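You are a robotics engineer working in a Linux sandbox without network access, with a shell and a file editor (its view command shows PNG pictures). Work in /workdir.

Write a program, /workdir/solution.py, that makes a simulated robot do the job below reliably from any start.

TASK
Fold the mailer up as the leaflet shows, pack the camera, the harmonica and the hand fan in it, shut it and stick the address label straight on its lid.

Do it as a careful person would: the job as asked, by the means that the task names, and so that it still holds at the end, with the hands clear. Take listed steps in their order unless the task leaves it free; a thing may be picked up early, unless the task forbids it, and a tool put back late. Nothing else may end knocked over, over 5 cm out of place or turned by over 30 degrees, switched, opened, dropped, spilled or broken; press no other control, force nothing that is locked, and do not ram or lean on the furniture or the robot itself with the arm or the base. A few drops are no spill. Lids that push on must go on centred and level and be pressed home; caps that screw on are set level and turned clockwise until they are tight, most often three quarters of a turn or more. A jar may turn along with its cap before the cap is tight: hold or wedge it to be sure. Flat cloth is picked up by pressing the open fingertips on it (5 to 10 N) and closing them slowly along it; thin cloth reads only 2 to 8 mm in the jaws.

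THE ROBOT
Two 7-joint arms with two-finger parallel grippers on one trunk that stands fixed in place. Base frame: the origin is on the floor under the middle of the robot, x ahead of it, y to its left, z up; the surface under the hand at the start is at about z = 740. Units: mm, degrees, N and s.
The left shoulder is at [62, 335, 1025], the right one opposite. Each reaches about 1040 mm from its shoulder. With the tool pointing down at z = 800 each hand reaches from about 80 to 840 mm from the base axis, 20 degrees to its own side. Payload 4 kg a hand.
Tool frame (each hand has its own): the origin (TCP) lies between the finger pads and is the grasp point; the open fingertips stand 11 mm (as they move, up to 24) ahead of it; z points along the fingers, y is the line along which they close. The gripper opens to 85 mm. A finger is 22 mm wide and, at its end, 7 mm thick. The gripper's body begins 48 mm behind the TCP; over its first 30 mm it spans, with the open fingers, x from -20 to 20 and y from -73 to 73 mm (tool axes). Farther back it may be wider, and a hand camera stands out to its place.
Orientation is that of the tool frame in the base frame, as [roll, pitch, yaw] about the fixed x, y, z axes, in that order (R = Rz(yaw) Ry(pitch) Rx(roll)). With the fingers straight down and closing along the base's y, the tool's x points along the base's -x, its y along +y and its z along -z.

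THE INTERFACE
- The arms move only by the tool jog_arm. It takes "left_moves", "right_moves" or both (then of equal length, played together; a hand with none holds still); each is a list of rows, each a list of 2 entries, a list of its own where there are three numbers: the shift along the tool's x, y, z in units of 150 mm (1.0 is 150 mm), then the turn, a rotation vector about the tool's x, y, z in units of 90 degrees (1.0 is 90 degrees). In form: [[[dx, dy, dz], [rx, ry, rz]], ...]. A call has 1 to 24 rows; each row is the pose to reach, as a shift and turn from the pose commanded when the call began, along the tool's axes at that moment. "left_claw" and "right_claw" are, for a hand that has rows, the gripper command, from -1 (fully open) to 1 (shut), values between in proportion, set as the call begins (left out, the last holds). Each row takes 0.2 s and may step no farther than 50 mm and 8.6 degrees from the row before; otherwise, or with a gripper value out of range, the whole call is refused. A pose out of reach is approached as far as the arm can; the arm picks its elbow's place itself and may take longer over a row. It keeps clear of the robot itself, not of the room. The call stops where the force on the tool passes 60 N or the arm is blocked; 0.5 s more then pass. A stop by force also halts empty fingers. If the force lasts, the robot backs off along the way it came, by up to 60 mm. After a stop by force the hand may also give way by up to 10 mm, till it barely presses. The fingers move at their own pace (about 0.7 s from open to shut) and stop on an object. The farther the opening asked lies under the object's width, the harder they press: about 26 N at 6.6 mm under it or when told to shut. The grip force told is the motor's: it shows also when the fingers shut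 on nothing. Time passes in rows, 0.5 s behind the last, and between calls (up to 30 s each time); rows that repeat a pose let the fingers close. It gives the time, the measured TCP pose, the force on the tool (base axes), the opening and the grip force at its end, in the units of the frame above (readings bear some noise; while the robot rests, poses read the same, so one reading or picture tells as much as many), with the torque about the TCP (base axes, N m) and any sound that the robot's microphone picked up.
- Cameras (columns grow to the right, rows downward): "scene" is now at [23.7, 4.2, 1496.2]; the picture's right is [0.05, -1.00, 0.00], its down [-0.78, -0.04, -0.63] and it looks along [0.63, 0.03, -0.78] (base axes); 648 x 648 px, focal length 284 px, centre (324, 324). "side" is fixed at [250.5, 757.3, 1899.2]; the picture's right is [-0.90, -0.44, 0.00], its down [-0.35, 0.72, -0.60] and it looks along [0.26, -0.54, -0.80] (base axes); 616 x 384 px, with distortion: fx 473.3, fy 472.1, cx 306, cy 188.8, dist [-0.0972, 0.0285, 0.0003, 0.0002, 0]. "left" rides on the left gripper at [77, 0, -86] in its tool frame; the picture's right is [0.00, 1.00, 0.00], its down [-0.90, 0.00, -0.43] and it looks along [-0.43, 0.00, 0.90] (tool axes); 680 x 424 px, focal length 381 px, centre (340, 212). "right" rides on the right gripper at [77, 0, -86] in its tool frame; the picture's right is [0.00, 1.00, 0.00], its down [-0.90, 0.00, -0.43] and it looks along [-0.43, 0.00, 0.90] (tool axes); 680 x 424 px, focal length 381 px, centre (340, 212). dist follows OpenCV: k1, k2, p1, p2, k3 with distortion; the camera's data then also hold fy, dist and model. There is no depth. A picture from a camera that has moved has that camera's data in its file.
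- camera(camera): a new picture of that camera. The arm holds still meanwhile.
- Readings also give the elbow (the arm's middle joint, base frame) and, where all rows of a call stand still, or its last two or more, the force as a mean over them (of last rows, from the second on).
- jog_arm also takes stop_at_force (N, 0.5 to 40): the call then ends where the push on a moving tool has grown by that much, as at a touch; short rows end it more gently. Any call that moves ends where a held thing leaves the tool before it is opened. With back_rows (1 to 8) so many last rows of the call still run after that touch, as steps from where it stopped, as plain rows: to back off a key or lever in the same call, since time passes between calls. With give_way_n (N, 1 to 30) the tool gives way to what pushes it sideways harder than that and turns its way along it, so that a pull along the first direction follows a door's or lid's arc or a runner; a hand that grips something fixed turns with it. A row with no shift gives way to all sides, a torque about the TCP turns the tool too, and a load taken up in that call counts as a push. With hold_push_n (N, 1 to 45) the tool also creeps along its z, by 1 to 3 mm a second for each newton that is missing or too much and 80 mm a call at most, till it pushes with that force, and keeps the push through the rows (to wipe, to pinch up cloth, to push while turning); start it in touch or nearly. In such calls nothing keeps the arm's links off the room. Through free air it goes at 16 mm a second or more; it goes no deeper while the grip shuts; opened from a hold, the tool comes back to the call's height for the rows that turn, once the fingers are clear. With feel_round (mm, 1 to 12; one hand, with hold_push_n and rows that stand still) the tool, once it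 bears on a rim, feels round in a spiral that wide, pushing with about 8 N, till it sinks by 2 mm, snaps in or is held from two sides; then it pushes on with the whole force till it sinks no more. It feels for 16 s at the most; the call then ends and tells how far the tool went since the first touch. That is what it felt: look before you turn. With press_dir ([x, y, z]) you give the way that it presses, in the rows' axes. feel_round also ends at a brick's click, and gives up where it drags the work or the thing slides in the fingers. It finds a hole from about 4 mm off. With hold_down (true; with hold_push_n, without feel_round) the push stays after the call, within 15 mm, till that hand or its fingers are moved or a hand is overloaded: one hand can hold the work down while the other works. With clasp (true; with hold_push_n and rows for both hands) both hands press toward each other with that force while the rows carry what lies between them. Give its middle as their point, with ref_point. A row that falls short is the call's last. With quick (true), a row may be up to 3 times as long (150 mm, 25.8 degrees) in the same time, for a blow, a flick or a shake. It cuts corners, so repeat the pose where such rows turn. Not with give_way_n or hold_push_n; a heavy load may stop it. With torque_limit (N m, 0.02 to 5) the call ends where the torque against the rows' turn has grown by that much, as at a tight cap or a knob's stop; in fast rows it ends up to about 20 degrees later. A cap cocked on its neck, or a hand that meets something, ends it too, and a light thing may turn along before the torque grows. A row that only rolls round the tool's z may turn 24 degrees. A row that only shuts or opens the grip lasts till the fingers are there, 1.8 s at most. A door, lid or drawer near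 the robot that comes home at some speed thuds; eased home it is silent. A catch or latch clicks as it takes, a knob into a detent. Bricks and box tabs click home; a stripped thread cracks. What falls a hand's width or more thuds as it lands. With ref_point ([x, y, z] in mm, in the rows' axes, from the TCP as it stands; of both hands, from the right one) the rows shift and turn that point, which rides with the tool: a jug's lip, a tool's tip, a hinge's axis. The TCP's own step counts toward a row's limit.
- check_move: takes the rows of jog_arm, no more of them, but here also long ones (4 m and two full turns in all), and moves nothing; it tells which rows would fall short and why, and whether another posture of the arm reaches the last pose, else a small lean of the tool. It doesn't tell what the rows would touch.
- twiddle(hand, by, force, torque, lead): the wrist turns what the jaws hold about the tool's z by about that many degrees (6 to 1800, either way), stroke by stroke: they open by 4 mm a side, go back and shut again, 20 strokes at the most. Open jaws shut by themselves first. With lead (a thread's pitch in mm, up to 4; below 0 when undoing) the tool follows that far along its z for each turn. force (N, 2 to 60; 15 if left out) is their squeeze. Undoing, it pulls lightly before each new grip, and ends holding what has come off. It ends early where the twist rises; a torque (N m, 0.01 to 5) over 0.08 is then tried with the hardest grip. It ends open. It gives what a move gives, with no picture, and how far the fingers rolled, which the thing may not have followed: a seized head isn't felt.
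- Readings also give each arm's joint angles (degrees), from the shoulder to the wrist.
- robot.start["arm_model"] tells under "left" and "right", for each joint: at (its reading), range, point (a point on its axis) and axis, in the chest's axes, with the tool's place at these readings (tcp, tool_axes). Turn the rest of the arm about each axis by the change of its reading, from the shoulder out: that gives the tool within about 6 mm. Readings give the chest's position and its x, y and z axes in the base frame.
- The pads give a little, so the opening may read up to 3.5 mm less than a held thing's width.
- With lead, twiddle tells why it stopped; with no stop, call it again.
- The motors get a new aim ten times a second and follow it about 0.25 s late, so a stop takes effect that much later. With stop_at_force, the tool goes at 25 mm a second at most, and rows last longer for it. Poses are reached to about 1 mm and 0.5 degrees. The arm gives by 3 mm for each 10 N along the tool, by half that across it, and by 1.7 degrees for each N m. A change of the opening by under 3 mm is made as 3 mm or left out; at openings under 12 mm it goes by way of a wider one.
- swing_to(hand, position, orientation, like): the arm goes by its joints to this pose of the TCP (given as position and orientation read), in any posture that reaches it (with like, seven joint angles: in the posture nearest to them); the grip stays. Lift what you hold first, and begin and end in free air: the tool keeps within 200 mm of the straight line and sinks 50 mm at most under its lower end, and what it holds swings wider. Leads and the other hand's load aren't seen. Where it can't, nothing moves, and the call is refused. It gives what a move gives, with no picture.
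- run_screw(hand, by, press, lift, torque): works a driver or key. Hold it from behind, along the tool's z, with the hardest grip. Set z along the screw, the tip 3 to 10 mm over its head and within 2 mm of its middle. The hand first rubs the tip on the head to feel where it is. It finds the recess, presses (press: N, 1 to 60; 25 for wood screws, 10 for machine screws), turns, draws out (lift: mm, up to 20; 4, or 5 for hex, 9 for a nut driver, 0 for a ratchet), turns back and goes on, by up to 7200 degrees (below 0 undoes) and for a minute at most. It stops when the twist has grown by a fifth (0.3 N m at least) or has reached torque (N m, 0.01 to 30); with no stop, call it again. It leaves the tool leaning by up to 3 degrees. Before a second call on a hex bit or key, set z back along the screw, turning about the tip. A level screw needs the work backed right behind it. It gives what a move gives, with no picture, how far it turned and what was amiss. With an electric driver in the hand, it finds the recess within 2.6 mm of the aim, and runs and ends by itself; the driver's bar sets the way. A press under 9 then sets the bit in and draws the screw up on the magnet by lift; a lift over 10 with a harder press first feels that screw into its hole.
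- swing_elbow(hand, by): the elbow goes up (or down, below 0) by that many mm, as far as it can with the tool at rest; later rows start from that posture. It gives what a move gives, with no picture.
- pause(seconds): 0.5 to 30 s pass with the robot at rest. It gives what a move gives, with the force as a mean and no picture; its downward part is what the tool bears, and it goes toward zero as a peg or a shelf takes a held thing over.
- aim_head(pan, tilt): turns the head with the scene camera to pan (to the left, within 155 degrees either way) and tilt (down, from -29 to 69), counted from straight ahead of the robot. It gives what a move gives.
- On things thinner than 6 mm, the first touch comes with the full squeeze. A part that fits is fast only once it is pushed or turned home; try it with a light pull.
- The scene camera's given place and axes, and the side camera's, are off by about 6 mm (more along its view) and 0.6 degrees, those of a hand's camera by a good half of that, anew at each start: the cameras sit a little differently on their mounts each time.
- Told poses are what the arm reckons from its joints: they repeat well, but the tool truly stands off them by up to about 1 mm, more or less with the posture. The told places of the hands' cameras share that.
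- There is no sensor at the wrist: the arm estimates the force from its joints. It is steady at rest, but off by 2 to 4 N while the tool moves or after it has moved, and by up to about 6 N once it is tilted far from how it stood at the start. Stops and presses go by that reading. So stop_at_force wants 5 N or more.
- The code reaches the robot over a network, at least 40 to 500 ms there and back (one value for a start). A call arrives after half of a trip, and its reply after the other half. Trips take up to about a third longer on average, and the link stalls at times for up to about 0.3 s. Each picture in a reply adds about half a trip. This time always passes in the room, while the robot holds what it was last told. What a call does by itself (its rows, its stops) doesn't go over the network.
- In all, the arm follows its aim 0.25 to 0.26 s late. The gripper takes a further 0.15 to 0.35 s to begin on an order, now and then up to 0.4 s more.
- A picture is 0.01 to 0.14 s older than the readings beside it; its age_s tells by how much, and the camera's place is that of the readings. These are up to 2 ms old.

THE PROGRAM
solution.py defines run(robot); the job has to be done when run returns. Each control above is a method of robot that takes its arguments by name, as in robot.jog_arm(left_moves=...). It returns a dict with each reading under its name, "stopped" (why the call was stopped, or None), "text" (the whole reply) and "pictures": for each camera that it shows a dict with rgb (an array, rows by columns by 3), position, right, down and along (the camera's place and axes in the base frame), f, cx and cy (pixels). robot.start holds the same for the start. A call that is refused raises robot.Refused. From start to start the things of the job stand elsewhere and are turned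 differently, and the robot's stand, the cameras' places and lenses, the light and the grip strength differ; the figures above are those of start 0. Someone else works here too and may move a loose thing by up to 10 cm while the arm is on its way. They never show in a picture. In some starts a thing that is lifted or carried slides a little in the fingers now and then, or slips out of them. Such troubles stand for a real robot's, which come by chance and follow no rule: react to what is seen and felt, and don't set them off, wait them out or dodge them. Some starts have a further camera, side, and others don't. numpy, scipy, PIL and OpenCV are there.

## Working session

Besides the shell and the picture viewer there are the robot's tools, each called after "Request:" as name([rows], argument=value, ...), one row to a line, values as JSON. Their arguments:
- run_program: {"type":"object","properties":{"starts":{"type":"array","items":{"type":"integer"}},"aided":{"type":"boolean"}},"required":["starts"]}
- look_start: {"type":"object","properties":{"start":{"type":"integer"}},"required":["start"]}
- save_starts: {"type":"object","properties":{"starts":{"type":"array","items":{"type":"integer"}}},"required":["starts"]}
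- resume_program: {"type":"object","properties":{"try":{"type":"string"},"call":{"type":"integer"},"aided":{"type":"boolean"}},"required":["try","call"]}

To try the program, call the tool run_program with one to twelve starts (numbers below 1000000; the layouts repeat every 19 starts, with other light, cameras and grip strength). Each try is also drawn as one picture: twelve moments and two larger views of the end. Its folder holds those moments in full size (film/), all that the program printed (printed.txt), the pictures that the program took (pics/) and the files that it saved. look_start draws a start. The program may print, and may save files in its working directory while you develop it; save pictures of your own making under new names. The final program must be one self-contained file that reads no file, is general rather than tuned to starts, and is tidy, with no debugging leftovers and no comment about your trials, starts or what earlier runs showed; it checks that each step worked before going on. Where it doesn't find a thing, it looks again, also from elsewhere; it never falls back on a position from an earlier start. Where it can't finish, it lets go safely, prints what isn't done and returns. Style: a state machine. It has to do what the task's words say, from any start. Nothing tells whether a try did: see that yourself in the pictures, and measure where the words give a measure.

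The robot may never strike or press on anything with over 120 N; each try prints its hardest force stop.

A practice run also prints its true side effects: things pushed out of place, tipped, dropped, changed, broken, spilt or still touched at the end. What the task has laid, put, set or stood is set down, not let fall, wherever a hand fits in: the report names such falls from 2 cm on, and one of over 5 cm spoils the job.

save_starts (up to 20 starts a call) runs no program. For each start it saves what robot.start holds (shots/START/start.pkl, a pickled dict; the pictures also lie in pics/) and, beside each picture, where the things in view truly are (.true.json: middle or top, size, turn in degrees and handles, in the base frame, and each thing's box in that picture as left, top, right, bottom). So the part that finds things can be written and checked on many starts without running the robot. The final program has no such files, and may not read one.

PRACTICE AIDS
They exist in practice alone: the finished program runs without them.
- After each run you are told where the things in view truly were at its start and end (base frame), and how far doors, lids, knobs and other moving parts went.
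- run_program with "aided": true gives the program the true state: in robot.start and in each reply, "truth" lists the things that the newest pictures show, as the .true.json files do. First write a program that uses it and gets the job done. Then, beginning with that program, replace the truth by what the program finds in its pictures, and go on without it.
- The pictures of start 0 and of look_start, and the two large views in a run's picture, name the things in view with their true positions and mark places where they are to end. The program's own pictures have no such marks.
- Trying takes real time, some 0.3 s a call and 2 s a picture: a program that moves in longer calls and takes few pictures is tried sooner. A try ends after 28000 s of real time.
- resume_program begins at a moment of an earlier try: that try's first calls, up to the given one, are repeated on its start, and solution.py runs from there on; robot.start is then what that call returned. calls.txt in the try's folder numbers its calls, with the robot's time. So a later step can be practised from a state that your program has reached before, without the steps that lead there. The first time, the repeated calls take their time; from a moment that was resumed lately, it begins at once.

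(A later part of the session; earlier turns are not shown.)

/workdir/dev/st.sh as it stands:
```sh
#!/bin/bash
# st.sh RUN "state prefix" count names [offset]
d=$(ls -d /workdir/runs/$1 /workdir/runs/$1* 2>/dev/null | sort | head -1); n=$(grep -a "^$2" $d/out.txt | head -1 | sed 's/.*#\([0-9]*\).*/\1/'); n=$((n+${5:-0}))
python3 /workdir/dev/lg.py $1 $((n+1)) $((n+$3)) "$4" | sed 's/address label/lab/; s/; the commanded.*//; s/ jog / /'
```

Request:
run_program(starts=[17,7,23,0,8,10,11,16,18], aided=true)

```text
start 17: the program ran to its end; ended at 697 s after 330 calls; force stops 0; side effects: none; picture: runs/086_start17/film.png
truly, at the start (base frame, mm): mailer middle [553.0, 98.0, 741.0], turned -121.0 degrees; camera middle [383.0, -189.0, 750.0], turned 70.0 degrees; mailer inside top [557.0, 96.0, 743.0], turned -121.0 degrees; harmonica middle [440.0, -339.0, 749.0], turned 68.0 degrees; hand fan middle [601.0, -383.0, 748.0], turned -161.0 degrees; address label middle [618.0, 420.0, 815.0], turned -71.0 degrees; mailer front wall middle [469.0, 148.0, 741.0], turned to 0.0 degrees (shut 90.0, open 0.0); mailer left front ear middle [536.0, 258.0, 741.0], turned to -0.0 degrees (shut 90.0, open 0.0); mailer left outer wall middle [624.0, 216.0, 741.0], turned to 0.0 degrees (shut 90.0, open 0.0); mailer left wall top middle [643.0, 249.0, 741.0], turned to 0.0 degrees (shut 90.0, open 0.0); mailer right inner wall middle [444.0, -85.0, 741.0], turned to 0.0 degrees (shut 90.0, open 0.0); mailer left inner wall middle [663.0, 281.0, 741.0], turned to 0.0 degrees (shut 90.0, open 0.0); mailer right front ear middle [404.0, 37.0, 741.0], turned to -0.0 degrees (shut 90.0, open 0.0); mailer back wall middle [638.0, 47.0, 741.0], turned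 to -0.0 degrees (shut 90.0, open 0.0); mailer right wall top middle [463.0, -53.0, 741.0], turned to 0.0 degrees (shut 90.0, open 0.0); mailer left back ear middle [703.0, 159.0, 741.0], turned to 0.0 degrees (shut 90.0, open 0.0)
truly, at the end (base frame, mm): mailer middle [393.0, -1.0, 741.0], turned -96.0 degrees; camera middle [397.0, -463.0, 750.0], turned 70.0 degrees; mailer inside top [397.0, -1.0, 743.0], turned -96.0 degrees; harmonica middle [440.0, -339.0, 749.0], turned 68.0 degrees; hand fan middle [601.0, -383.0, 748.0], turned -161.0 degrees; address label middle [618.0, 420.0, 815.0], turned -71.0 degrees; mailer right lid wing middle [481.0, -128.0, 869.0], turned to 5.4 degrees (shut 90.0, open 0.0); mailer left lid wing middle [507.0, 106.0, 868.0], turned to 0.2 degrees (shut 90.0, open 0.0); mailer left inner wall middle [406.0, 120.0, 811.0], turned to 66.7 degrees (shut 90.0, open 0.0); mailer tuck flap middle [522.0, -14.0, 956.0], turned to -0.3 degrees (shut 90.0, open 0.0); mailer left wall top middle [409.0, 151.0, 794.0], turned to 43.6 degrees (shut 90.0, open 0.0); mailer right inner wall middle [372.0, -211.0, 764.0], turned to 0.9 degrees (shut 90.0, open 0.0); mailer right back ear middle [430.0, -116.0, 781.0], turned to 67.8 degrees (shut 90.0, open 0.0); mailer right wall top middle [375.0, -175.0, 755.0], turned to 0.9 degrees (shut 90.0, open 0.0); mailer lid middle [495.0, -11.0, 867.0], turned to 0.6 degrees (shut 90.0, open 0.0); mailer left outer wall middle [406.0, 126.0, 766.0], turned to 44.7 degrees (shut 90.0, open 0.0)
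truly, parts that move: mailer front wall turns from 90 (shut) to 0 (open) degrees: 0 at the start, 0 to 161.5 on the way, 90.5 at the end; mailer left front ear turns from 90 (shut) to 0 (open) degrees: -0 at the start, -78.8 to 171 on the way, 90.2 at the end; mailer left outer wall turns from 90 (shut) to 0 (open) degrees: 0 at the start, 0 to 90.4 on the way, 44.7 at the end; mailer left wall top turns from 90 (shut) to 0 (open) degrees: 0 at the start, -1.2 to 77.5 on the way, 43.6 at the end; mailer right inner wall turns from 90 (shut) to 0 (open) degrees: 0 at the start, -0.2 to 5.4 on the way, 0.9 at the end; mailer left inner wall turns from 90 (shut) to 0 (open) degrees: 0 at the start, 0 to 113.9 on the way, 66.7 at the end; mailer right front ear turns from 90 (shut) to 0 (open) degrees: -0 at the start, -78.8 to 166.9 on the way, 93.7 at the end; mailer back wall turns from 90 (shut) to 0 (open) degrees: -0 at the start, -0 to 92.1 on the way, 72.7 at the end
  #330 [396 -1 -6.0] err 3 -0 -0 front=67 back=74 RfE=16 LbE=73 RbE=65(68) Rwing=5 Louter=45 Router=13 Ltop=84(44) Rtop=8(1) Linner=28(67) Rinner=-11(1)
Stopped because an inner wall jams. Not done: lock the left wall, lock the right wall, press the walls home, pack the camera, pack
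FAILS ['lock the left wall: an inner wall is not locked', 'lock the left wall: an inner wall jams', 'lock the left wall: an inner wall jams', 'lock the left wall: an inner wall jams']

start 7: the program ran to its end; ended at 613 s after 330 calls; force stops 0; side effects: left harmonica was dropped, not set down; harmonica was let fall 9 cm into its place; picture: runs/086_start7/film.png
truly, at the start (base frame, mm): mailer middle [448.0, 117.0, 741.0], turned -150.0 degrees; camera middle [310.0, -281.0, 750.0], turned 32.0 degrees; mailer inside top [450.0, 113.0, 743.0], turned -150.0 degrees; harmonica middle [423.0, -309.0, 749.0], turned -123.0 degrees; hand fan middle [588.0, -410.0, 748.0], turned 93.0 degrees; address label middle [444.0, 424.0, 815.0], turned -84.0 degrees; mailer left outer wall middle [567.0, 186.0, 741.0], turned to 0.0 degrees (shut 90.0, open 0.0); mailer left front ear middle [511.0, 265.0, 741.0], turned to -0.0 degrees (shut 90.0, open 0.0); mailer left wall top middle [600.0, 205.0, 741.0], turned to 0.0 degrees (shut 90.0, open 0.0); mailer front wall middle [399.0, 201.0, 741.0], turned to 0.0 degrees (shut 90.0, open 0.0); mailer left inner wall middle [632.0, 223.0, 741.0], turned to 0.0 degrees (shut 90.0, open 0.0); mailer left back ear middle [608.0, 97.0, 741.0], turned to 0.0 degrees (shut 90.0, open 0.0); mailer right lid wing middle [444.0, -112.0, 741.0], turned to 0.0 degrees (shut 90.0, open 0.0); mailer tuck flap middle [593.0, -133.0, 741.0], turned to -0.0 degrees (shut 90.0, open 0.0); mailer back wall middle [497.0, 31.0, 741.0], turned to -0.0 degrees (shut 90.0, open 0.0); mailer lid middle [546.0, -53.0, 741.0], turned to -0.0 degrees (shut 90.0, open 0.0)
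truly, at the end (base frame, mm): mailer middle [459.0, -18.0, 741.0], turned -89.0 degrees; camera middle [463.0, 8.0, 753.0], turned -178.0 degrees; mailer inside top [463.0, -18.0, 743.0], turned -89.0 degrees; harmonica middle [443.0, -138.0, 749.0], turned 1.0 degrees; hand fan middle [588.0, -410.0, 748.0], turned 93.0 degrees; address label middle [444.0, 424.0, 815.0], turned -84.0 degrees; mailer right lid wing middle [538.0, -134.0, 873.0], turned to 5.2 degrees (shut 90.0, open 0.0); mailer left lid wing middle [534.0, 102.0, 872.0], turned to 0.8 degrees (shut 90.0, open 0.0); mailer tuck flap middle [556.0, -16.0, 963.0], turned to -0.3 degrees (shut 90.0, open 0.0); mailer right wall top middle [462.0, -118.0, 810.0], turned to 91.0 degrees (shut 90.0, open 0.0); mailer left wall top middle [457.0, 82.0, 811.0], turned to 87.9 degrees (shut 90.0, open 0.0); mailer right outer wall middle [462.0, -122.0, 776.0], turned to 89.6 degrees (shut 90.0, open 0.0); mailer lid middle [537.0, -16.0, 872.0], turned to -11.2 degrees (shut 90.0, open 0.0); mailer right front ear middle [426.0, -119.0, 775.0], turned to 89.6 degrees (shut 90.0, open 0.0); mailer right inner wall middle [462.0, -114.0, 776.0], turned to 88.4 degrees (shut 90.0, open 0.0); mailer left outer wall middle [456.0, 85.0, 776.0], turned to 89.6 degrees (shut 90.0, open 0.0)
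truly, parts that move: mailer left outer wall turns from 90 (shut) to 0 (open) degrees: 0 at the start, 0 to 90.4 on the way, 89.6 at the end; mailer left front ear turns from 90 (shut) to 0 (open) degrees: -0 at the start, -78.5 to 167.6 on the way, 89.6 at the end; mailer left wall top turns from 90 (shut) to 0 (open) degrees: 0 at the start, -1.2 to 98.8 on the way, 87.9 at the end; mailer front wall turns from 90 (shut) to 0 (open) degrees: 0 at the start, 0 to 161.4 on the way, 89.8 at the end; mailer left inner wall turns from 90 (shut) to 0 (open) degrees: 0 at the start, 0 to 108 on the way, 91.5 at the end; mailer left back ear turns from 90 (shut) to 0 (open) degrees: 0 at the start, -2.7 to 90 on the way, 89.6 at the end; mailer right lid wing turns from 90 (shut) to 0 (open) degrees: 0 at the start, 0 to 20.1 on the way, 5.2 at the end; mailer tuck flap turns from 90 (shut) to 0 (open) degrees: -0 at the start, -0.3 to -0 on the way, -0.3 at the end
  #330 [459 -18 2.0] err -0 -0 1 lid=-11 Rwing=7
Stopped because the harmonica is not in the fingers. Not done: pack the harmonica, pack the hand fan, fold the right wing, fold th
FAILS ['pack the harmonica: stopped in row 5 (right hand): the held thing left the tool; the comma', 'pack the harmonica: the harmonica is not in the fingers', 'pack the harmonica: the harmonica is not in the fingers', 'pack the harmonica: the harmonica is not in the fingers']

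start 23: the program ran to its end; ended at 340 s after 141 calls; force stops 4, the hardest at 67 N; side effects: none; picture: runs/086_start23/film.png
truly, at the start (base frame, mm): mailer middle [546.0, -128.0, 741.0], turned -42.0 degrees; camera middle [398.0, -498.0, 750.0], turned -142.0 degrees; mailer inside top [548.0, -125.0, 743.0], turned -42.0 degrees; harmonica middle [504.0, -377.0, 749.0], turned -69.0 degrees; hand fan middle [638.0, -416.0, 748.0], turned 122.0 degrees; address label middle [385.0, 234.0, 815.0], turned -102.0 degrees; mailer left inner wall middle [386.0, 14.0, 741.0], turned to 0.0 degrees (shut 90.0, open 0.0); mailer left wall top middle [414.0, -11.0, 741.0], turned to 0.0 degrees (shut 90.0, open 0.0); mailer left outer wall middle [443.0, -36.0, 741.0], turned to 0.0 degrees (shut 90.0, open 0.0); mailer left front ear middle [385.0, -115.0, 741.0], turned to -0.0 degrees (shut 90.0, open 0.0); mailer left back ear middle [514.0, 31.0, 741.0], turned to 0.0 degrees (shut 90.0, open 0.0); label feeder middle [422.0, 226.0, 777.0], turned -102.0 degrees; mailer front wall middle [480.0, -201.0, 741.0], turned to 0.0 degrees (shut 90.0, open 0.0); mailer back wall middle [611.0, -54.0, 741.0], turned to -0.0 degrees (shut 90.0, open 0.0); mailer left lid wing middle [588.0, 97.0, 741.0], turned to 0.0 degrees (shut 90.0, open 0.0); mailer lid middle [676.0, 19.0, 741.0], turned to -0.0 degrees (shut 90.0, open 0.0)
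truly, at the end (base frame, mm): mailer middle [434.0, -120.0, 742.0], turned -97.0 degrees; camera middle [398.0, -498.0, 750.0], turned -142.0 degrees; mailer inside top [438.0, -120.0, 743.0], turned -97.0 degrees; harmonica middle [533.0, -468.0, 749.0], turned -69.0 degrees; hand fan middle [687.0, -467.0, 748.0], turned 122.0 degrees; address label middle [385.0, 234.0, 815.0], turned -102.0 degrees; mailer right lid wing middle [583.0, -256.0, 828.0], turned to 8.3 degrees (shut 90.0, open 0.0); label feeder middle [422.0, 226.0, 777.0], turned -102.0 degrees; mailer left front ear middle [370.0, 17.0, 771.0], turned to 0.5 degrees (shut 90.0, open 0.0); mailer right front ear middle [340.0, -238.0, 771.0], turned to 0.0 degrees (shut 90.0, open 0.0); mailer right inner wall middle [409.0, -332.0, 742.0], turned to -0.1 degrees (shut 90.0, open 0.0); mailer left inner wall middle [459.0, 92.0, 743.0], turned to 1.0 degrees (shut 90.0, open 0.0); mailer right wall top middle [413.0, -295.0, 742.0], turned to -0.1 degrees (shut 90.0, open 0.0); mailer right back ear middle [508.0, -258.0, 762.0], turned to 0.2 degrees (shut 90.0, open 0.0); mailer left wall top middle [455.0, 55.0, 742.0], turned to 0.9 degrees (shut 90.0, open 0.0); mailer right outer wall middle [418.0, -257.0, 742.0], turned to 0.1 degrees (shut 90.0, open 0.0)
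truly, parts that move: mailer left inner wall turns from 90 (shut) to 0 (open) degrees: 0 at the start, 0 to 2.6 on the way, 1 at the end; mailer left wall top turns from 90 (shut) to 0 (open) degrees: 0 at the start, 0 to 2.9 on the way, 0.9 at the end; mailer left outer wall turns from 90 (shut) to 0 (open) degrees: 0 at the start, 0 to 2.1 on the way, 0 at the end; mailer left front ear turns from 90 (shut) to 0 (open) degrees: -0 at the start, -0 to 0.5 on the way, 0.5 at the end; mailer left back ear turns from 90 (shut) to 0 (open) degrees: 0 at the start, 0 to 1.1 on the way, 0.9 at the end; mailer front wall turns from 90 (shut) to 0 (open) degrees: 0 at the start, 0 to 99.2 on the way, 61.9 at the end; mailer back wall turns from 90 (shut) to 0 (open) degrees: -0 at the start, -0 to 39.1 on the way, 38.9 at the end; mailer left lid wing turns from 90 (shut) to 0 (open) degrees: 0 at the start, 0 to 1.1 on the way, 1.1 at the end
  #141 [434 -119 -7.0] err -0 1 -0 front=62 back=38 Rwing=9 Rinner=-6(-0)
Stopped because stopped in row 9 (left hand): the force on the tool passed its limit at 65 N (the readings are from after the stop
FAILS ['raise the back wall: stopped in row 9 (left hand): the force on the tool passed its limit a', 'raise the back wall: stopped in row 9 (left hand): the force on the tool passed its limit a', 'raise the back wall: stopped in row 8 (left hand): the force on the tool passed its limit a', 'raise the back wall: stopped in row 9 (left hand): the force on the tool passed its limit a']

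start 0: the program ran to its end; ended at 835 s after 402 calls; force stops 0; side effects: none; picture: runs/086_start0/film.png
truly, at the start (base frame, mm): mailer middle [420.0, -34.0, 741.0], turned -83.0 degrees; camera middle [588.0, -354.0, 750.0], turned -36.0 degrees; mailer inside top [424.0, -34.0, 743.0], turned -83.0 degrees; harmonica middle [422.0, -371.0, 749.0], turned 90.0 degrees; hand fan middle [750.0, -205.0, 748.0], turned -110.0 degrees; address label middle [480.0, 370.0, 815.0], turned -102.0 degrees; mailer right inner wall middle [447.0, -246.0, 741.0], turned to 0.0 degrees (shut 90.0, open 0.0); mailer left outer wall middle [403.0, 103.0, 741.0], turned to 0.0 degrees (shut 90.0, open 0.0); mailer left back ear middle [500.0, 106.0, 741.0], turned to 0.0 degrees (shut 90.0, open 0.0); mailer left wall top middle [398.0, 140.0, 741.0], turned to 0.0 degrees (shut 90.0, open 0.0); mailer right wall top middle [443.0, -209.0, 741.0], turned to 0.0 degrees (shut 90.0, open 0.0); mailer left inner wall middle [393.0, 177.0, 741.0], turned to 0.0 degrees (shut 90.0, open 0.0); mailer back wall middle [518.0, -22.0, 741.0], turned to -0.0 degrees (shut 90.0, open 0.0); mailer left front ear middle [307.0, 81.0, 741.0], turned to -0.0 degrees (shut 90.0, open 0.0); mailer right back ear middle [533.0, -150.0, 741.0], turned to 0.0 degrees (shut 90.0, open 0.0); mailer left lid wing middle [600.0, 108.0, 741.0], turned to 0.0 degrees (shut 90.0, open 0.0)
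truly, at the end (base frame, mm): mailer middle [464.0, 10.0, 741.0], turned -89.0 degrees; mailer inside top [468.0, 10.0, 743.0], turned -89.0 degrees; harmonica middle [467.0, -24.0, 752.0], turned -179.0 degrees; hand fan middle [454.0, 9.0, 771.0], turned -85.0 degrees; address label middle [467.0, 14.0, 810.0], turned -89.0 degrees; mailer left wall top middle [462.0, 110.0, 811.0], turned to 90.1 degrees (shut 90.0, open 0.0); mailer right wall top middle [466.0, -90.0, 810.0], turned to 92.2 degrees (shut 90.0, open 0.0); mailer left lid wing middle [463.0, 101.0, 782.0], turned to 92.1 degrees (shut 90.0, open 0.0); mailer left outer wall middle [461.0, 114.0, 776.0], turned to 89.6 degrees (shut 90.0, open 0.0); mailer right outer wall middle [466.0, -93.0, 776.0], turned to 89.6 degrees (shut 90.0, open 0.0); mailer right lid wing middle [467.0, -81.0, 782.0], turned to 92.8 degrees (shut 90.0, open 0.0); mailer right front ear middle [431.0, -91.0, 775.0], turned to 89.6 degrees (shut 90.0, open 0.0); mailer left front ear middle [426.0, 109.0, 775.0], turned to 89.6 degrees (shut 90.0, open 0.0); mailer left inner wall middle [462.0, 107.0, 776.0], turned to 89.3 degrees (shut 90.0, open 0.0); mailer right inner wall middle [466.0, -86.0, 776.0], turned to 87.2 degrees (shut 90.0, open 0.0); label feeder middle [517.0, 362.0, 777.0], turned -102.0 degrees
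truly, parts that move: mailer right inner wall turns from 90 (shut) to 0 (open) degrees: 0 at the start, -0.2 to 104.7 on the way, 87.2 at the end; mailer left outer wall turns from 90 (shut) to 0 (open) degrees: 0 at the start, 0 to 90.4 on the way, 89.6 at the end; mailer left back ear turns from 90 (shut) to 0 (open) degrees: 0 at the start, -2.9 to 90 on the way, 89.6 at the end; mailer left wall top turns from 90 (shut) to 0 (open) degrees: 0 at the start, -1.2 to 98.7 on the way, 90.1 at the end; mailer right wall top turns from 90 (shut) to 0 (open) degrees: 0 at the start, -0.2 to 99 on the way, 92.2 at the end; mailer left inner wall turns from 90 (shut) to 0 (open) degrees: 0 at the start, 0 to 106.5 on the way, 89.3 at the end; mailer back wall turns from 90 (shut) to 0 (open) degrees: -0 at the start, -0 to 91.1 on the way, 90.6 at the end; mailer left front ear turns from 90 (shut) to 0 (open) degrees: -0 at the start, -78.3 to 167.9 on the way, 89.6 at the end
  #382 [465 9 1.7] err 1 -1 1 lid=86 Lwing=96(92)
  #399 [465 10 1.7] err 1 -0 1 lid=86 Lwing=96(92)
FAILS []

start 8: the program ran to its end; ended at 710 s after 405 calls; force stops 0; side effects: none; picture: runs/086_start8/film.png
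truly, at the start (base frame, mm): mailer middle [397.0, -11.0, 741.0], turned -65.0 degrees; camera middle [352.0, -453.0, 750.0], turned -124.0 degrees; mailer inside top [401.0, -9.0, 743.0], turned -65.0 degrees; harmonica middle [587.0, -250.0, 749.0], turned -118.0 degrees; hand fan middle [596.0, -421.0, 748.0], turned 126.0 degrees; address label middle [353.0, 381.0, 815.0], turned -118.0 degrees; mailer lid middle [574.0, 73.0, 741.0], turned to -0.0 degrees (shut 90.0, open 0.0); mailer back wall middle [486.0, 31.0, 741.0], turned to -0.0 degrees (shut 90.0, open 0.0); mailer left lid wing middle [524.0, 179.0, 741.0], turned to 0.0 degrees (shut 90.0, open 0.0); mailer tuck flap middle [658.0, 113.0, 741.0], turned to -0.0 degrees (shut 90.0, open 0.0); mailer left back ear middle [430.0, 147.0, 741.0], turned to 0.0 degrees (shut 90.0, open 0.0); mailer right lid wing middle [625.0, -34.0, 741.0], turned to 0.0 degrees (shut 90.0, open 0.0); mailer right back ear middle [540.0, -86.0, 741.0], turned to 0.0 degrees (shut 90.0, open 0.0); mailer left outer wall middle [338.0, 113.0, 741.0], turned to 0.0 degrees (shut 90.0, open 0.0); mailer left wall top middle [321.0, 148.0, 741.0], turned to 0.0 degrees (shut 90.0, open 0.0); mailer right outer wall middle [456.0, -136.0, 741.0], turned to 0.0 degrees (shut 90.0, open 0.0)
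truly, at the end (base frame, mm): mailer middle [490.0, 10.0, 741.0], turned -91.0 degrees; camera middle [486.0, 38.0, 753.0], turned 0.0 degrees; mailer inside top [494.0, 10.0, 743.0], turned -91.0 degrees; harmonica middle [484.0, -22.0, 752.0], turned -1.0 degrees; hand fan middle [472.0, 13.0, 771.0], turned 92.0 degrees; address label middle [354.0, 372.0, 815.0], turned -118.0 degrees; mailer tuck flap middle [552.0, 9.0, 960.0], turned to 42.3 degrees (shut 90.0, open 0.0); mailer right lid wing middle [534.0, -81.0, 877.0], turned to 94.0 degrees (shut 90.0, open 0.0); mailer lid middle [562.0, 9.0, 872.0], turned to -8.4 degrees (shut 90.0, open 0.0); mailer right wall top middle [488.0, -90.0, 811.0], turned to 90.2 degrees (shut 90.0, open 0.0); mailer right back ear middle [523.0, -91.0, 774.0], turned to 89.6 degrees (shut 90.0, open 0.0); mailer left lid wing middle [539.0, 101.0, 877.0], turned to 91.5 degrees (shut 90.0, open 0.0); mailer right outer wall middle [488.0, -93.0, 776.0], turned to 89.6 degrees (shut 90.0, open 0.0); mailer right inner wall middle [488.0, -86.0, 776.0], turned to 89.2 degrees (shut 90.0, open 0.0); mailer back wall middle [554.0, 9.0, 776.0], turned to 90.8 degrees (shut 90.0, open 0.0); mailer right front ear middle [453.0, -89.0, 775.0], turned to 89.6 degrees (shut 90.0, open 0.0)
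truly, parts that move: mailer lid turns from 90 (shut) to 0 (open) degrees: -0 at the start, -16.3 to 5 on the way, -8.4 at the end; mailer back wall turns from 90 (shut) to 0 (open) degrees: -0 at the start, -0 to 91.1 on the way, 90.8 at the end; mailer left lid wing turns from 90 (shut) to 0 (open) degrees: 0 at the start, 0 to 163.9 on the way, 91.5 at the end; mailer tuck flap turns from 90 (shut) to 0 (open) degrees: -0 at the start, -0.7 to 45.9 on the way, 42.3 at the end; mailer left back ear turns from 90 (shut) to 0 (open) degrees: 0 at the start, -3.3 to 90 on the way, 89.6 at the end; mailer right lid wing turns from 90 (shut) to 0 (open) degrees: 0 at the start, 0 to 168.2 on the way, 94 at the end; mailer right back ear turns from 90 (shut) to 0 (open) degrees: 0 at the start, -3.3 to 90 on the way, 89.6 at the end; mailer left outer wall turns from 90 (shut) to 0 (open) degrees: 0 at the start, 0 to 90.4 on the way, 89.6 at the end
  TROUBLE #396 a hand could not reach its pose
Stopped because a hand could not reach its pose. Not done: fold the tuck flap, shut the lid, peel the label, lay the label on, pre
FAILS ['fold the tuck flap: the tuck flap does not stay folded', 'fold the tuck flap: the tuck flap does not stay folded', 'fold the tuck flap: a hand could not reach its pose', 'fold the tuck flap: a hand could not reach its pose']

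start 10: the program ran to its end; ended at 651 s after 319 calls; force stops 0; side effects: none; picture: runs/086_start10/film.png
truly, at the start (base frame, mm): mailer middle [477.0, 24.0, 741.0], turned -111.0 degrees; camera middle [802.0, -273.0, 750.0], turned -94.0 degrees; mailer inside top [481.0, 23.0, 743.0], turned -111.0 degrees; harmonica middle [650.0, -218.0, 749.0], turned -143.0 degrees; hand fan middle [525.0, -373.0, 748.0], turned 104.0 degrees; address label middle [414.0, 405.0, 815.0], turned -68.0 degrees; mailer left outer wall middle [525.0, 154.0, 741.0], turned to 0.0 degrees (shut 90.0, open 0.0); mailer left wall top middle [539.0, 189.0, 741.0], turned to 0.0 degrees (shut 90.0, open 0.0); mailer left inner wall middle [552.0, 224.0, 741.0], turned to 0.0 degrees (shut 90.0, open 0.0); mailer left back ear middle [613.0, 111.0, 741.0], turned to 0.0 degrees (shut 90.0, open 0.0); mailer left front ear middle [431.0, 179.0, 741.0], turned to -0.0 degrees (shut 90.0, open 0.0); mailer back wall middle [569.0, -10.0, 741.0], turned to -0.0 degrees (shut 90.0, open 0.0); mailer front wall middle [385.0, 59.0, 741.0], turned to 0.0 degrees (shut 90.0, open 0.0); mailer left lid wing middle [702.0, 66.0, 741.0], turned to 0.0 degrees (shut 90.0, open 0.0); mailer right inner wall middle [402.0, -175.0, 741.0], turned to 0.0 degrees (shut 90.0, open 0.0); mailer right wall top middle [415.0, -140.0, 741.0], turned to 0.0 degrees (shut 90.0, open 0.0)
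truly, at the end (base frame, mm): mailer middle [460.0, 3.0, 741.0], turned -91.0 degrees; camera middle [822.0, -273.0, 750.0], turned -93.0 degrees; mailer inside top [464.0, 3.0, 743.0], turned -91.0 degrees; harmonica middle [648.0, -324.0, 749.0], turned -143.0 degrees; hand fan middle [525.0, -373.0, 748.0], turned 104.0 degrees; address label middle [414.0, 405.0, 815.0], turned -68.0 degrees; mailer right lid wing middle [534.0, -115.0, 873.0], turned to 5.2 degrees (shut 90.0, open 0.0); mailer left lid wing middle [539.0, 120.0, 872.0], turned to 0.1 degrees (shut 90.0, open 0.0); mailer tuck flap middle [557.0, 2.0, 963.0], turned to -0.9 degrees (shut 90.0, open 0.0); mailer right wall top middle [459.0, -97.0, 810.0], turned to 91.9 degrees (shut 90.0, open 0.0); mailer left wall top middle [461.0, 103.0, 811.0], turned to 88.4 degrees (shut 90.0, open 0.0); mailer right outer wall middle [459.0, -100.0, 776.0], turned to 89.6 degrees (shut 90.0, open 0.0); mailer right front ear middle [423.0, -97.0, 775.0], turned to 89.6 degrees (shut 90.0, open 0.0); mailer left outer wall middle [461.0, 107.0, 776.0], turned to 89.6 degrees (shut 90.0, open 0.0); mailer lid middle [537.0, 2.0, 872.0], turned to -10.9 degrees (shut 90.0, open 0.0); mailer right inner wall middle [459.0, -93.0, 776.0], turned to 87.5 degrees (shut 90.0, open 0.0)
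truly, parts that move: mailer left outer wall turns from 90 (shut) to 0 (open) degrees: 0 at the start, 0 to 90.4 on the way, 89.6 at the end; mailer left wall top turns from 90 (shut) to 0 (open) degrees: 0 at the start, -1.2 to 98.3 on the way, 88.4 at the end; mailer left inner wall turns from 90 (shut) to 0 (open) degrees: 0 at the start, 0 to 107.4 on the way, 91 at the end; mailer left back ear turns from 90 (shut) to 0 (open) degrees: 0 at the start, -2.7 to 90 on the way, 89.6 at the end; mailer left front ear turns from 90 (shut) to 0 (open) degrees: -0 at the start, -77.6 to 168.6 on the way, 89.6 at the end; mailer back wall turns from 90 (shut) to 0 (open) degrees: -0 at the start, -0 to 91.1 on the way, 89.2 at the end; mailer front wall turns from 90 (shut) to 0 (open) degrees: 0 at the start, 0 to 161.1 on the way, 89.2 at the end; mailer left lid wing turns from 90 (shut) to 0 (open) degrees: 0 at the start, 0 to 1.1 on the way, 0.1 at the end
  #319 [460 4 -0.7] err -0 1 0 lid=-11 Rwing=6
Stopped because the camera is not in the fingers. Not done: pack the camera, pack the harmonica, pack the hand fan, fold the right
FAILS ['pack the camera: the camera is not in the fingers', 'pack the camera: the camera is not in the fingers', 'pack the camera: the camera is not in the fingers', 'pack the camera: the camera is not in the fingers']

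start 11: the program ran to its end; ended at 828 s after 416 calls; force stops 0; side effects: none; picture: runs/086_start11/film.png
truly, at the start (base frame, mm): mailer middle [554.0, 13.0, 741.0], turned -41.0 degrees; camera middle [572.0, -248.0, 750.0], turned -179.0 degrees; mailer inside top [557.0, 16.0, 743.0], turned -41.0 degrees; harmonica middle [621.0, -343.0, 749.0], turned 55.0 degrees; hand fan middle [741.0, -315.0, 748.0], turned 103.0 degrees; address label middle [663.0, 395.0, 815.0], turned -109.0 degrees; mailer left back ear middle [521.0, 171.0, 741.0], turned to 0.0 degrees (shut 90.0, open 0.0); mailer left outer wall middle [450.0, 103.0, 741.0], turned to 0.0 degrees (shut 90.0, open 0.0); mailer left wall top middle [421.0, 128.0, 741.0], turned to 0.0 degrees (shut 90.0, open 0.0); mailer left lid wing middle [594.0, 238.0, 741.0], turned to 0.0 degrees (shut 90.0, open 0.0); mailer back wall middle [619.0, 87.0, 741.0], turned to -0.0 degrees (shut 90.0, open 0.0); mailer left inner wall middle [393.0, 153.0, 741.0], turned to 0.0 degrees (shut 90.0, open 0.0); mailer right front ear middle [587.0, -145.0, 741.0], turned to -0.0 degrees (shut 90.0, open 0.0); mailer lid middle [682.0, 160.0, 741.0], turned to -0.0 degrees (shut 90.0, open 0.0); mailer front wall middle [490.0, -61.0, 741.0], turned to 0.0 degrees (shut 90.0, open 0.0); mailer left front ear middle [393.0, 24.0, 741.0], turned to -0.0 degrees (shut 90.0, open 0.0)
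truly, at the end (base frame, mm): mailer middle [465.0, 10.0, 741.0], turned -90.0 degrees; camera middle [465.0, 34.0, 753.0], turned -179.0 degrees; mailer inside top [469.0, 10.0, 743.0], turned -90.0 degrees; harmonica middle [461.0, -25.0, 752.0], turned -180.0 degrees; hand fan middle [454.0, 13.0, 771.0], turned 90.0 degrees; address label middle [666.0, 395.0, 815.0], turned -108.0 degrees; mailer left wall top middle [465.0, 111.0, 811.0], turned to 90.1 degrees (shut 90.0, open 0.0); mailer right wall top middle [466.0, -90.0, 811.0], turned to 88.2 degrees (shut 90.0, open 0.0); mailer left lid wing middle [464.0, 100.0, 784.0], turned to 95.2 degrees (shut 90.0, open 0.0); mailer left outer wall middle [465.0, 114.0, 776.0], turned to 89.6 degrees (shut 90.0, open 0.0); mailer right lid wing middle [465.0, -79.0, 784.0], turned to 94.7 degrees (shut 90.0, open 0.0); mailer right outer wall middle [466.0, -93.0, 776.0], turned to 89.6 degrees (shut 90.0, open 0.0); mailer left front ear middle [429.0, 110.0, 775.0], turned to 89.6 degrees (shut 90.0, open 0.0); mailer left inner wall middle [465.0, 107.0, 776.0], turned to 89.3 degrees (shut 90.0, open 0.0); mailer right front ear middle [430.0, -90.0, 775.0], turned to 89.6 degrees (shut 90.0, open 0.0); mailer right inner wall middle [466.0, -86.0, 777.0], turned to 91.2 degrees (shut 90.0, open 0.0)
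truly, parts that move: mailer left back ear turns from 90 (shut) to 0 (open) degrees: 0 at the start, -2.3 to 90 on the way, 89.6 at the end; mailer left outer wall turns from 90 (shut) to 0 (open) degrees: 0 at the start, -0.1 to 90.4 on the way, 89.6 at the end; mailer left wall top turns from 90 (shut) to 0 (open) degrees: 0 at the start, -1.1 to 98.9 on the way, 90.1 at the end; mailer left lid wing turns from 90 (shut) to 0 (open) degrees: 0 at the start, 0 to 169 on the way, 95.2 at the end; mailer back wall turns from 90 (shut) to 0 (open) degrees: -0 at the start, -0.1 to 91.1 on the way, 91.1 at the end; mailer left inner wall turns from 90 (shut) to 0 (open) degrees: 0 at the start, 0 to 107.7 on the way, 89.3 at the end; mailer right front ear turns from 90 (shut) to 0 (open) degrees: -0 at the start, -77.7 to 168.2 on the way, 89.6 at the end; mailer lid turns from 90 (shut) to 0 (open) degrees: -0 at the start, -16.2 to 89.5 on the way, 89.5 at the end
  #416 [466 9 0.3] err 1 -1 0 lid=86 Lwing=95 Rwing=94
Stopped because the label is not seen in the fingers. Not done: lay the label on, press the label down.
FAILS ['lay the label on: the label is not seen in the fingers', 'lay the label on: the label is not seen in the fingers', 'lay the label on: the label is not seen in the fingers', 'lay the label on: the label is not seen in the fingers']

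start 16: the program ran to its end; ended at 742 s after 395 calls; force stops 0; side effects: none; picture: runs/086_start16/film.png
truly, at the start (base frame, mm): mailer middle [558.0, -21.0, 741.0], turned -81.0 degrees; camera middle [472.0, -376.0, 750.0], turned -57.0 degrees; mailer inside top [561.0, -21.0, 743.0], turned -81.0 degrees; harmonica middle [590.0, -376.0, 749.0], turned 67.0 degrees; hand fan middle [703.0, -282.0, 748.0], turned 92.0 degrees; address label middle [529.0, 433.0, 815.0], turned -70.0 degrees; mailer right front ear middle [481.0, -163.0, 741.0], turned to -0.0 degrees (shut 90.0, open 0.0); mailer left front ear middle [442.0, 91.0, 741.0], turned to -0.0 degrees (shut 90.0, open 0.0); mailer right inner wall middle [590.0, -232.0, 741.0], turned to 0.0 degrees (shut 90.0, open 0.0); mailer right wall top middle [584.0, -195.0, 741.0], turned to 0.0 degrees (shut 90.0, open 0.0); mailer left outer wall middle [537.0, 115.0, 741.0], turned to 0.0 degrees (shut 90.0, open 0.0); mailer front wall middle [460.0, -36.0, 741.0], turned to 0.0 degrees (shut 90.0, open 0.0); mailer right outer wall middle [578.0, -158.0, 741.0], turned to 0.0 degrees (shut 90.0, open 0.0); mailer left wall top middle [531.0, 153.0, 741.0], turned to 0.0 degrees (shut 90.0, open 0.0); mailer left inner wall middle [525.0, 189.0, 741.0], turned to 0.0 degrees (shut 90.0, open 0.0); mailer left back ear middle [634.0, 121.0, 741.0], turned to 0.0 degrees (shut 90.0, open 0.0)
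truly, at the end (base frame, mm): mailer middle [465.0, 6.0, 741.0], turned -91.0 degrees; camera middle [466.0, 34.0, 753.0], turned -1.0 degrees; mailer inside top [469.0, 6.0, 743.0], turned -91.0 degrees; harmonica middle [463.0, -27.0, 752.0], turned 179.0 degrees; hand fan middle [451.0, 10.0, 771.0], turned 91.0 degrees; address label middle [466.0, 11.0, 810.0], turned -96.0 degrees; mailer right wall top middle [463.0, -94.0, 810.0], turned to 91.3 degrees (shut 90.0, open 0.0); mailer left wall top middle [467.0, 106.0, 811.0], turned to 89.4 degrees (shut 90.0, open 0.0); mailer right outer wall middle [463.0, -98.0, 776.0], turned to 89.6 degrees (shut 90.0, open 0.0); mailer right lid wing middle [464.0, -85.0, 782.0], turned to 92.7 degrees (shut 90.0, open 0.0); mailer left outer wall middle [468.0, 109.0, 776.0], turned to 89.6 degrees (shut 90.0, open 0.0); mailer left lid wing middle [468.0, 97.0, 782.0], turned to 92.5 degrees (shut 90.0, open 0.0); mailer left front ear middle [432.0, 107.0, 775.0], turned to 89.6 degrees (shut 90.0, open 0.0); mailer right front ear middle [428.0, -94.0, 775.0], turned to 89.6 degrees (shut 90.0, open 0.0); mailer right inner wall middle [463.0, -91.0, 776.0], turned to 88.1 degrees (shut 90.0, open 0.0); mailer left inner wall middle [467.0, 102.0, 777.0], turned to 90.0 degrees (shut 90.0, open 0.0)
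truly, parts that move: mailer right front ear turns from 90 (shut) to 0 (open) degrees: -0 at the start, -77.7 to 168.7 on the way, 89.6 at the end; mailer left front ear turns from 90 (shut) to 0 (open) degrees: -0 at the start, -77.7 to 168.5 on the way, 89.6 at the end; mailer right inner wall turns from 90 (shut) to 0 (open) degrees: 0 at the start, -0.2 to 102.9 on the way, 88.1 at the end; mailer right wall top turns from 90 (shut) to 0 (open) degrees: 0 at the start, -0.2 to 99.1 on the way, 91.3 at the end; mailer left outer wall turns from 90 (shut) to 0 (open) degrees: 0 at the start, 0 to 90.4 on the way, 89.6 at the end; mailer front wall turns from 90 (shut) to 0 (open) degrees: 0 at the start, 0 to 161.1 on the way, 89.4 at the end; mailer right outer wall turns from 90 (shut) to 0 (open) degrees: 0 at the start, 0 to 90.4 on the way, 89.6 at the end; mailer left wall top turns from 90 (shut) to 0 (open) degrees: 0 at the start, -1.2 to 98.1 on the way, 89.4 at the end
  #375 [465 7 -1.2] err -0 1 -0 lid=86
  #392 [465 7 -1.2] err -0 1 -0
FAILS []

start 18: the program ran to its end; ended at 792 s after 398 calls; force stops 0; side effects: none; picture: runs/086_start18/film.png
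truly, at the start (base frame, mm): mailer middle [478.0, 45.0, 741.0], turned -92.0 degrees; camera middle [452.0, -350.0, 750.0], turned 123.0 degrees; mailer inside top [482.0, 45.0, 743.0], turned -92.0 degrees; harmonica middle [566.0, -276.0, 749.0], turned -61.0 degrees; hand fan middle [787.0, -295.0, 748.0], turned 117.0 degrees; address label middle [469.0, 398.0, 815.0], turned -85.0 degrees; mailer left wall top middle [485.0, 220.0, 741.0], turned to 0.0 degrees (shut 90.0, open 0.0); mailer left outer wall middle [484.0, 183.0, 741.0], turned to 0.0 degrees (shut 90.0, open 0.0); mailer left inner wall middle [487.0, 258.0, 741.0], turned to 0.0 degrees (shut 90.0, open 0.0); mailer right inner wall middle [470.0, -168.0, 741.0], turned to 0.0 degrees (shut 90.0, open 0.0); mailer left back ear middle [580.0, 170.0, 741.0], turned to 0.0 degrees (shut 90.0, open 0.0); mailer right wall top middle [471.0, -131.0, 741.0], turned to 0.0 degrees (shut 90.0, open 0.0); mailer left front ear middle [386.0, 177.0, 741.0], turned to -0.0 degrees (shut 90.0, open 0.0); label feeder middle [507.0, 401.0, 777.0], turned -85.0 degrees; mailer right outer wall middle [473.0, -93.0, 741.0], turned to 0.0 degrees (shut 90.0, open 0.0); mailer back wall middle [577.0, 41.0, 741.0], turned to -0.0 degrees (shut 90.0, open 0.0)
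truly, at the end (base frame, mm): mailer middle [462.0, 6.0, 741.0], turned -89.0 degrees; camera middle [464.0, 35.0, 753.0], turned -178.0 degrees; mailer inside top [466.0, 6.0, 743.0], turned -89.0 degrees; harmonica middle [467.0, -25.0, 752.0], turned 1.0 degrees; address label middle [463.0, 8.0, 810.0], turned -90.0 degrees; mailer right wall top middle [463.0, -94.0, 810.0], turned to 93.1 degrees (shut 90.0, open 0.0); mailer left wall top middle [460.0, 106.0, 811.0], turned to 87.3 degrees (shut 90.0, open 0.0); mailer right outer wall middle [463.0, -98.0, 776.0], turned to 89.6 degrees (shut 90.0, open 0.0); mailer right lid wing middle [464.0, -85.0, 782.0], turned to 93.6 degrees (shut 90.0, open 0.0); mailer right front ear middle [428.0, -95.0, 775.0], turned to 89.6 degrees (shut 90.0, open 0.0); mailer left outer wall middle [460.0, 109.0, 776.0], turned to 89.6 degrees (shut 90.0, open 0.0); mailer left lid wing middle [462.0, 96.0, 782.0], turned to 94.0 degrees (shut 90.0, open 0.0); mailer right inner wall middle [463.0, -91.0, 776.0], turned to 86.3 degrees (shut 90.0, open 0.0); mailer left front ear middle [425.0, 105.0, 775.0], turned to 89.6 degrees (shut 90.0, open 0.0); mailer left inner wall middle [460.0, 102.0, 777.0], turned to 92.0 degrees (shut 90.0, open 0.0); mailer right back ear middle [498.0, -94.0, 774.0], turned to 89.6 degrees (shut 90.0, open 0.0)
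truly, parts that move: mailer left wall top turns from 90 (shut) to 0 (open) degrees: 0 at the start, -1.2 to 98 on the way, 87.3 at the end; mailer left outer wall turns from 90 (shut) to 0 (open) degrees: 0 at the start, 0 to 90.4 on the way, 89.6 at the end; mailer left inner wall turns from 90 (shut) to 0 (open) degrees: 0 at the start, 0 to 108.4 on the way, 92 at the end; mailer right inner wall turns from 90 (shut) to 0 (open) degrees: 0 at the start, 0 to 108.1 on the way, 86.3 at the end; mailer left back ear turns from 90 (shut) to 0 (open) degrees: 0 at the start, -2.7 to 90 on the way, 89.6 at the end; mailer right wall top turns from 90 (shut) to 0 (open) degrees: 0 at the start, 0 to 99.1 on the way, 93.1 at the end; mailer left front ear turns from 90 (shut) to 0 (open) degrees: -0 at the start, -78.5 to 167.8 on the way, 89.6 at the end; mailer right outer wall turns from 90 (shut) to 0 (open) degrees: 0 at the start, 0 to 90.4 on the way, 89.6 at the end
  #378 [462 8 0.9] err 0 2 -0 lid=86 Rtop=90(93) Rinner=90(86)
  #395 [462 8 0.9] err 0 2 -0 lid=86 Rtop=90(93) Rinner=90(86)
FAILS []
```

```bash
cd /workdir; grep -a -A30 "^fold the left ears" runs/086_start17/out.txt | cut -c1-200; dev/st.sh 086_start17 "lock the left wall" 45 "back,Louter,Ltop,Linner,LbE,LfE" | cut -c1-220
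```

```text
fold the left ears in #107 t237
  #113 [456 7 2.9] err 1 -1 -0 back=64 LfE=-42 RfE=90(94) RbE=67 Rwing=7
  #129 [458 7 2.9] err 1 -1 -0 back=63 LfE=90(97) RfE=90(94) LbE=70 RbE=67 Rwing=7
raise the left wall #129 t282
  #140 [458 7 2.7] err 1 0 -0 back=64 LfE=90(97) RfE=90(94) LbE=70 RbE=67 Rwing=7 Louter=45
raise the right wall #140 t306
  #146 [458 6 2.7] err 1 -1 -0 back=63 LfE=90(97) RfE=90(94) LbE=70 RbE=68 Rwing=7 Louter=44
  #161 [458 5 2.9] err 1 -2 -0 back=64 LfE=90(96) RfE=90(94) LbE=70 RbE=68 Rwing=8 Louter=44 Router=44
lock the left wall #161 t346
  #176 [455 6 2.6] err 1 0 -0 lid=-5 RfE=90(94) LbE=70 RbE=68(87) Rwing=6(1) Louter=40 Router=40(35) Rtop=-2(1) Rinner=-2(1)
  #204 [444 8 3.0] err 1 -1 -0 lid=-5 RfE=90(94) LbE=70 RbE=68(80) Rwing=4(1) Louter=51 Router=39(35) Ltop=41 Rtop=-2(1) Linner=67 Rinner=-2(1)
  TROUBLE #204 an inner wall is not locked
  #216 [440 5 1.3] err 2 -1 0 back=74 LbE=71(74) RbE=65(69) Rwing=5 Louter=50 Router=36 Ltop=56(42) Rtop=5(1) Linner=56(68) Rinner=-5(1)
lock the left wall #216 t465
  #234 [436 5 1.0] err 1 0 -0 lid=-6 RfE=90(94) LbE=71 RbE=65(72) Louter=47 Router=35(2) Ltop=56 Rtop=5(1) Linner=56 Rinner=-5
  TROUBLE #241 an inner wall jams
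  #254 [422 2 -0.7] err 1 -0 0 back=73 LbE=71 RbE=66(69) Rwing=5 Louter=46 Router=13 Ltop=80(44) Linner=52(65)
lock the left wall #254 t542
  #272 [423 2 -1.3] err 1 0 -0 lid=-6 RfE=88(94) LbE=71 RbE=66 Rwing=4 Louter=46 Router=7(0) Ltop=80 Rtop=-4(1) Linner=52 Rinner=-4
  TROUBLE #279 an inner wall jams
  #292 [411 -0 -3.3] err 2 -0 -0 back=73 LbE=72 RbE=66 Rwing=5 Louter=45 Router=12 Ltop=71(44) Rtop=9(1) Linner=40(67) Rinner=-10(1)
lock the left wall #292 t619
  #310 [409 1 -4.0] err 2 0 0 lid=-7 RfE=88(94) LbE=72 RbE=66 Louter=45 Router=6(0) Ltop=70 Rtop=6(1) Linner=40 Rinner=-13
  TROUBLE #317 an inner wall jams
  #330 [396 -1 -6.0] err 3 -0 -0 front=67 back=74 RfE=16 LbE=73 RbE=65(68) Rwing=5 Louter=45 Router=13 Ltop=84(44) Rtop=8(1) Linner=28(67) Rinner=-11(1)
Stopped because an inner wall jams. Not done: lock the left wall, lock the right wall, press the walls home, pack the camera, pack the harmonica, pack the hand fan, fold the right wing, fold the left 
162 R(134 -127 202) w60.3 f(2 -0 -1) M(0 2 2 0) LfE=96 Louter=41 Ltop=1 LbE=70 Linner=1 back=64 
163 R(156 -115 187) w60.3 f(2 -1 -3) M(0 2 2 0) LfE=96 Louter=41 Ltop=1 LbE=70 Linner=1 back=64 
164 R(143 -73 161) w60.3 f(2 -2 -3) M(-1 2 2 0) LfE=96 Louter=41 Ltop=1 LbE=70 Linner=1 back=64 
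165 R(141 -69 159) w3.0 f(2 -1 -2) M(-1 2 2 0) LfE=96 Louter=41 Ltop=1 LbE=70 Linner=1 back=64 
166 L(-66 56 42) w3.0 f(-3 2 0) R(77 -70 176) w3.3 f(6 -4 1) M(-3 1 1 -1) LfE=96 Louter=36 LbE=82 Ltop=1 Linner=1 back=87 
167 R(77 -70 176) w3.3 f(6 -4 7) M(-3 1 1 -1) LfE=96 Louter=36 LbE=82 Ltop=1 Linner=1 back=87 
168 R(77 -70 176) w3.3 f(7 -5 10) M(-3 1 1 -1) LfE=96 Louter=36 LbE=82 Ltop=1 Linner=1 back=87 
169 R(77 -70 176) w3.3 f(7 -5 15) M(-3 1 2 -1) LfE=96 Louter=36 LbE=82 Ltop=1 Linner=1 back=87 
170 R(77 -70 176) w3.0 f(7 -5 18) M(-3 1 2 -1) LfE=96 Louter=36 LbE=82 Ltop=1 Linner=1 back=87 
171 R(72 -70 176) w3.3 f(8 -5 18) M(-3 1 1 -1) LfE=96 Louter=35 LbE=86 Ltop=1 back=90 Linner=1 
172 L(-65 57 45) w44.8 f(-0 1 -0) M(-3 1 2 -1) LfE=96 Louter=35 LbE=86 Ltop=1 back=90 Linner=1 
173 L(-65 75 112) w44.8 f(1 -0 -1) M(-3 1 2 -1) LfE=96 Ltop=1 Louter=35 LbE=86 Linner=1 
174 L(-15 216 300) w0.0 f(1 2 0) M(-4 1 2 0) back=91 
177 L(-8 256 81) w0.0 f(0 -1 1) M(-1 -0 2 0) Linner=1 Ltop=1 Louter=35 back=91 
178 L(-7 214 52) w0.0 f(2 -0 2) M(-1 -0 2 0) Linner=1 Ltop=1 Louter=35 LbE=87 LfE=96 
179 L(-21 112 123) w0.0 f(0 3 -1) M(-1 -0 2 0) Linner=3 Ltop=4 Louter=86 LfE=96 LbE=90 
180 L(-21 114 127) w55.9 f(1 3 -1) M(-1 -0 2 0) Linner=8 Ltop=9 Louter=90 LfE=96 LbE=90 
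181 L(-21 86 77) w55.9 f(1 -2 1) M(-1 1 1 0) Ltop=68 Linner=20 LfE=96 Louter=90 LbE=90 
182 L(-21 85 65) w55.9 f(2 1 2) M(-1 1 1 0) Ltop=70 Linner=35 LfE=96 Louter=90 LbE=90 
183 L(-21 84 56) w45.9 f(3 0 3) M(-1 1 1 0) Ltop=71 Linner=46 LfE=96 Louter=90 LbE=90 
184 L(-21 86 50) w39.2 f(3 -2 4) M(-1 1 1 0) Ltop=73 Linner=55 LfE=96 Louter=89 LbE=90 
185 L(-21 90 45) w31.4 f(3 0 4) M(-1 1 1 0) Ltop=75 Linner=68 LfE=96 Louter=89 LbE=90 
186 L(-15 90 30) w40.0 f(1 2 1) M(-1 1 1 0) Linner=73 LfE=90 Louter=88 Ltop=78 LbE=90 back=91 
187 L(-16 94 30) w28.9 f(1 -0 -4) M(-2 -0 2 0) Linner=87 Ltop=73 LfE=90 Louter=89 LbE=90 
188 L(-17 99 35) w18.5 f(-0 -0 -1) R(75 -70 176) w3.3 f(3 -4 -3) M(-4 1 2 -1) Ltop=71 Linner=100 Louter=90 LfE=90 LbE=90 stopped in row 7 (left hand): the held thing left the tool
189 R(73 -70 176) w3.0 f(7 -8 19) M(-4 1 2 -1) Ltop=71 Linner=99 Louter=90 LfE=90 LbE=90 
190 L(-16 106 42) w21.5 f(1 -3 -3) M(-5 0 4 0) Ltop=69 Linner=111 Louter=90 LfE=90 LbE=90 
191 L(-15 101 32) w18.5 f(-1 0 1) R(72 -70 176) w3.0 f(4 -4 -2) M(-6 1 2 -1) Ltop=67 Linner=107 Louter=90 LfE=90 LbE=90 stopped in row 13 (left hand): the held thing left the tool
192 L(-14 101 31) w18.5 f(1 -0 1) R(73 -70 176) w3.0 f(5 -5 19) M(-7 1 1 -1) Linner=106 Ltop=68 Louter=90 LfE=90 LbE=90 
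193 L(-14 101 35) w13.7 f(0 -0 -4) M(-8 0 3 0) Ltop=68 Linner=110 Louter=90 LfE=90 LbE=90 
194 L(-16 107 44) w21.1 f(1 -2 -2) R(72 -70 176) w3.3 f(6 -7 17) M(-10 2 5 0) Ltop=67 Linner=112 Louter=90 LfE=90 LbE=90 
195 L(-14 102 31) w14.1 f(-1 1 3) R(71 -67 176) w3.0 f(5 -2 16) M(-9 3 2 0) Linner=111 Ltop=64 Louter=90 LfE=90 LbE=90 
196 L(-15 101 35) w14.1 f(-1 3 -2) M(-10 2 4 1) Linner=112 Ltop=65 Louter=90 LfE=90 LbE=90 
197 L(-15 107 43) w21.5 f(-0 0 -4) R(73 -70 176) w3.3 f(5 -8 15) M(-12 2 7 1) Ltop=66 Linner=114 Louter=90 LfE=90 LbE=90 
198 L(-15 102 31) w14.4 f(0 2 1) R(70 -66 175) w3.0 f(4 -5 -4) M(-12 3 2 0) Linner=112 Ltop=63 Louter=90 LfE=90 LbE=90 stopped in row 17 (left hand): the held thing left the tool
199 L(-14 101 31) w14.8 f(0 4 2) R(71 -66 175) w3.0 f(6 -2 15) M(-12 3 2 0) Linner=111 Ltop=63 Louter=90 LfE=90 LbE=90 
200 L(-14 100 32) w40.7 f(1 -0 -0) M(-12 3 2 0) Linner=95 Ltop=60 Louter=88 LfE=90 LbE=89 
201 L(-24 96 101) w40.3 f(-1 -0 2) M(-12 3 2 0) Linner=70 Ltop=44 LfE=89 Louter=51 LbE=84 
202 L(-15 215 301) w0.0 f(1 0 1) M(-12 3 2 0) back=86 
205 L(-1 258 354) w0.0 f(1 -1 1) M(-1 1 2 0) back=86 
206 R(82 -70 175) w32.9 f(3 -4 -2) M(-5 0 1 0) back=78 
```

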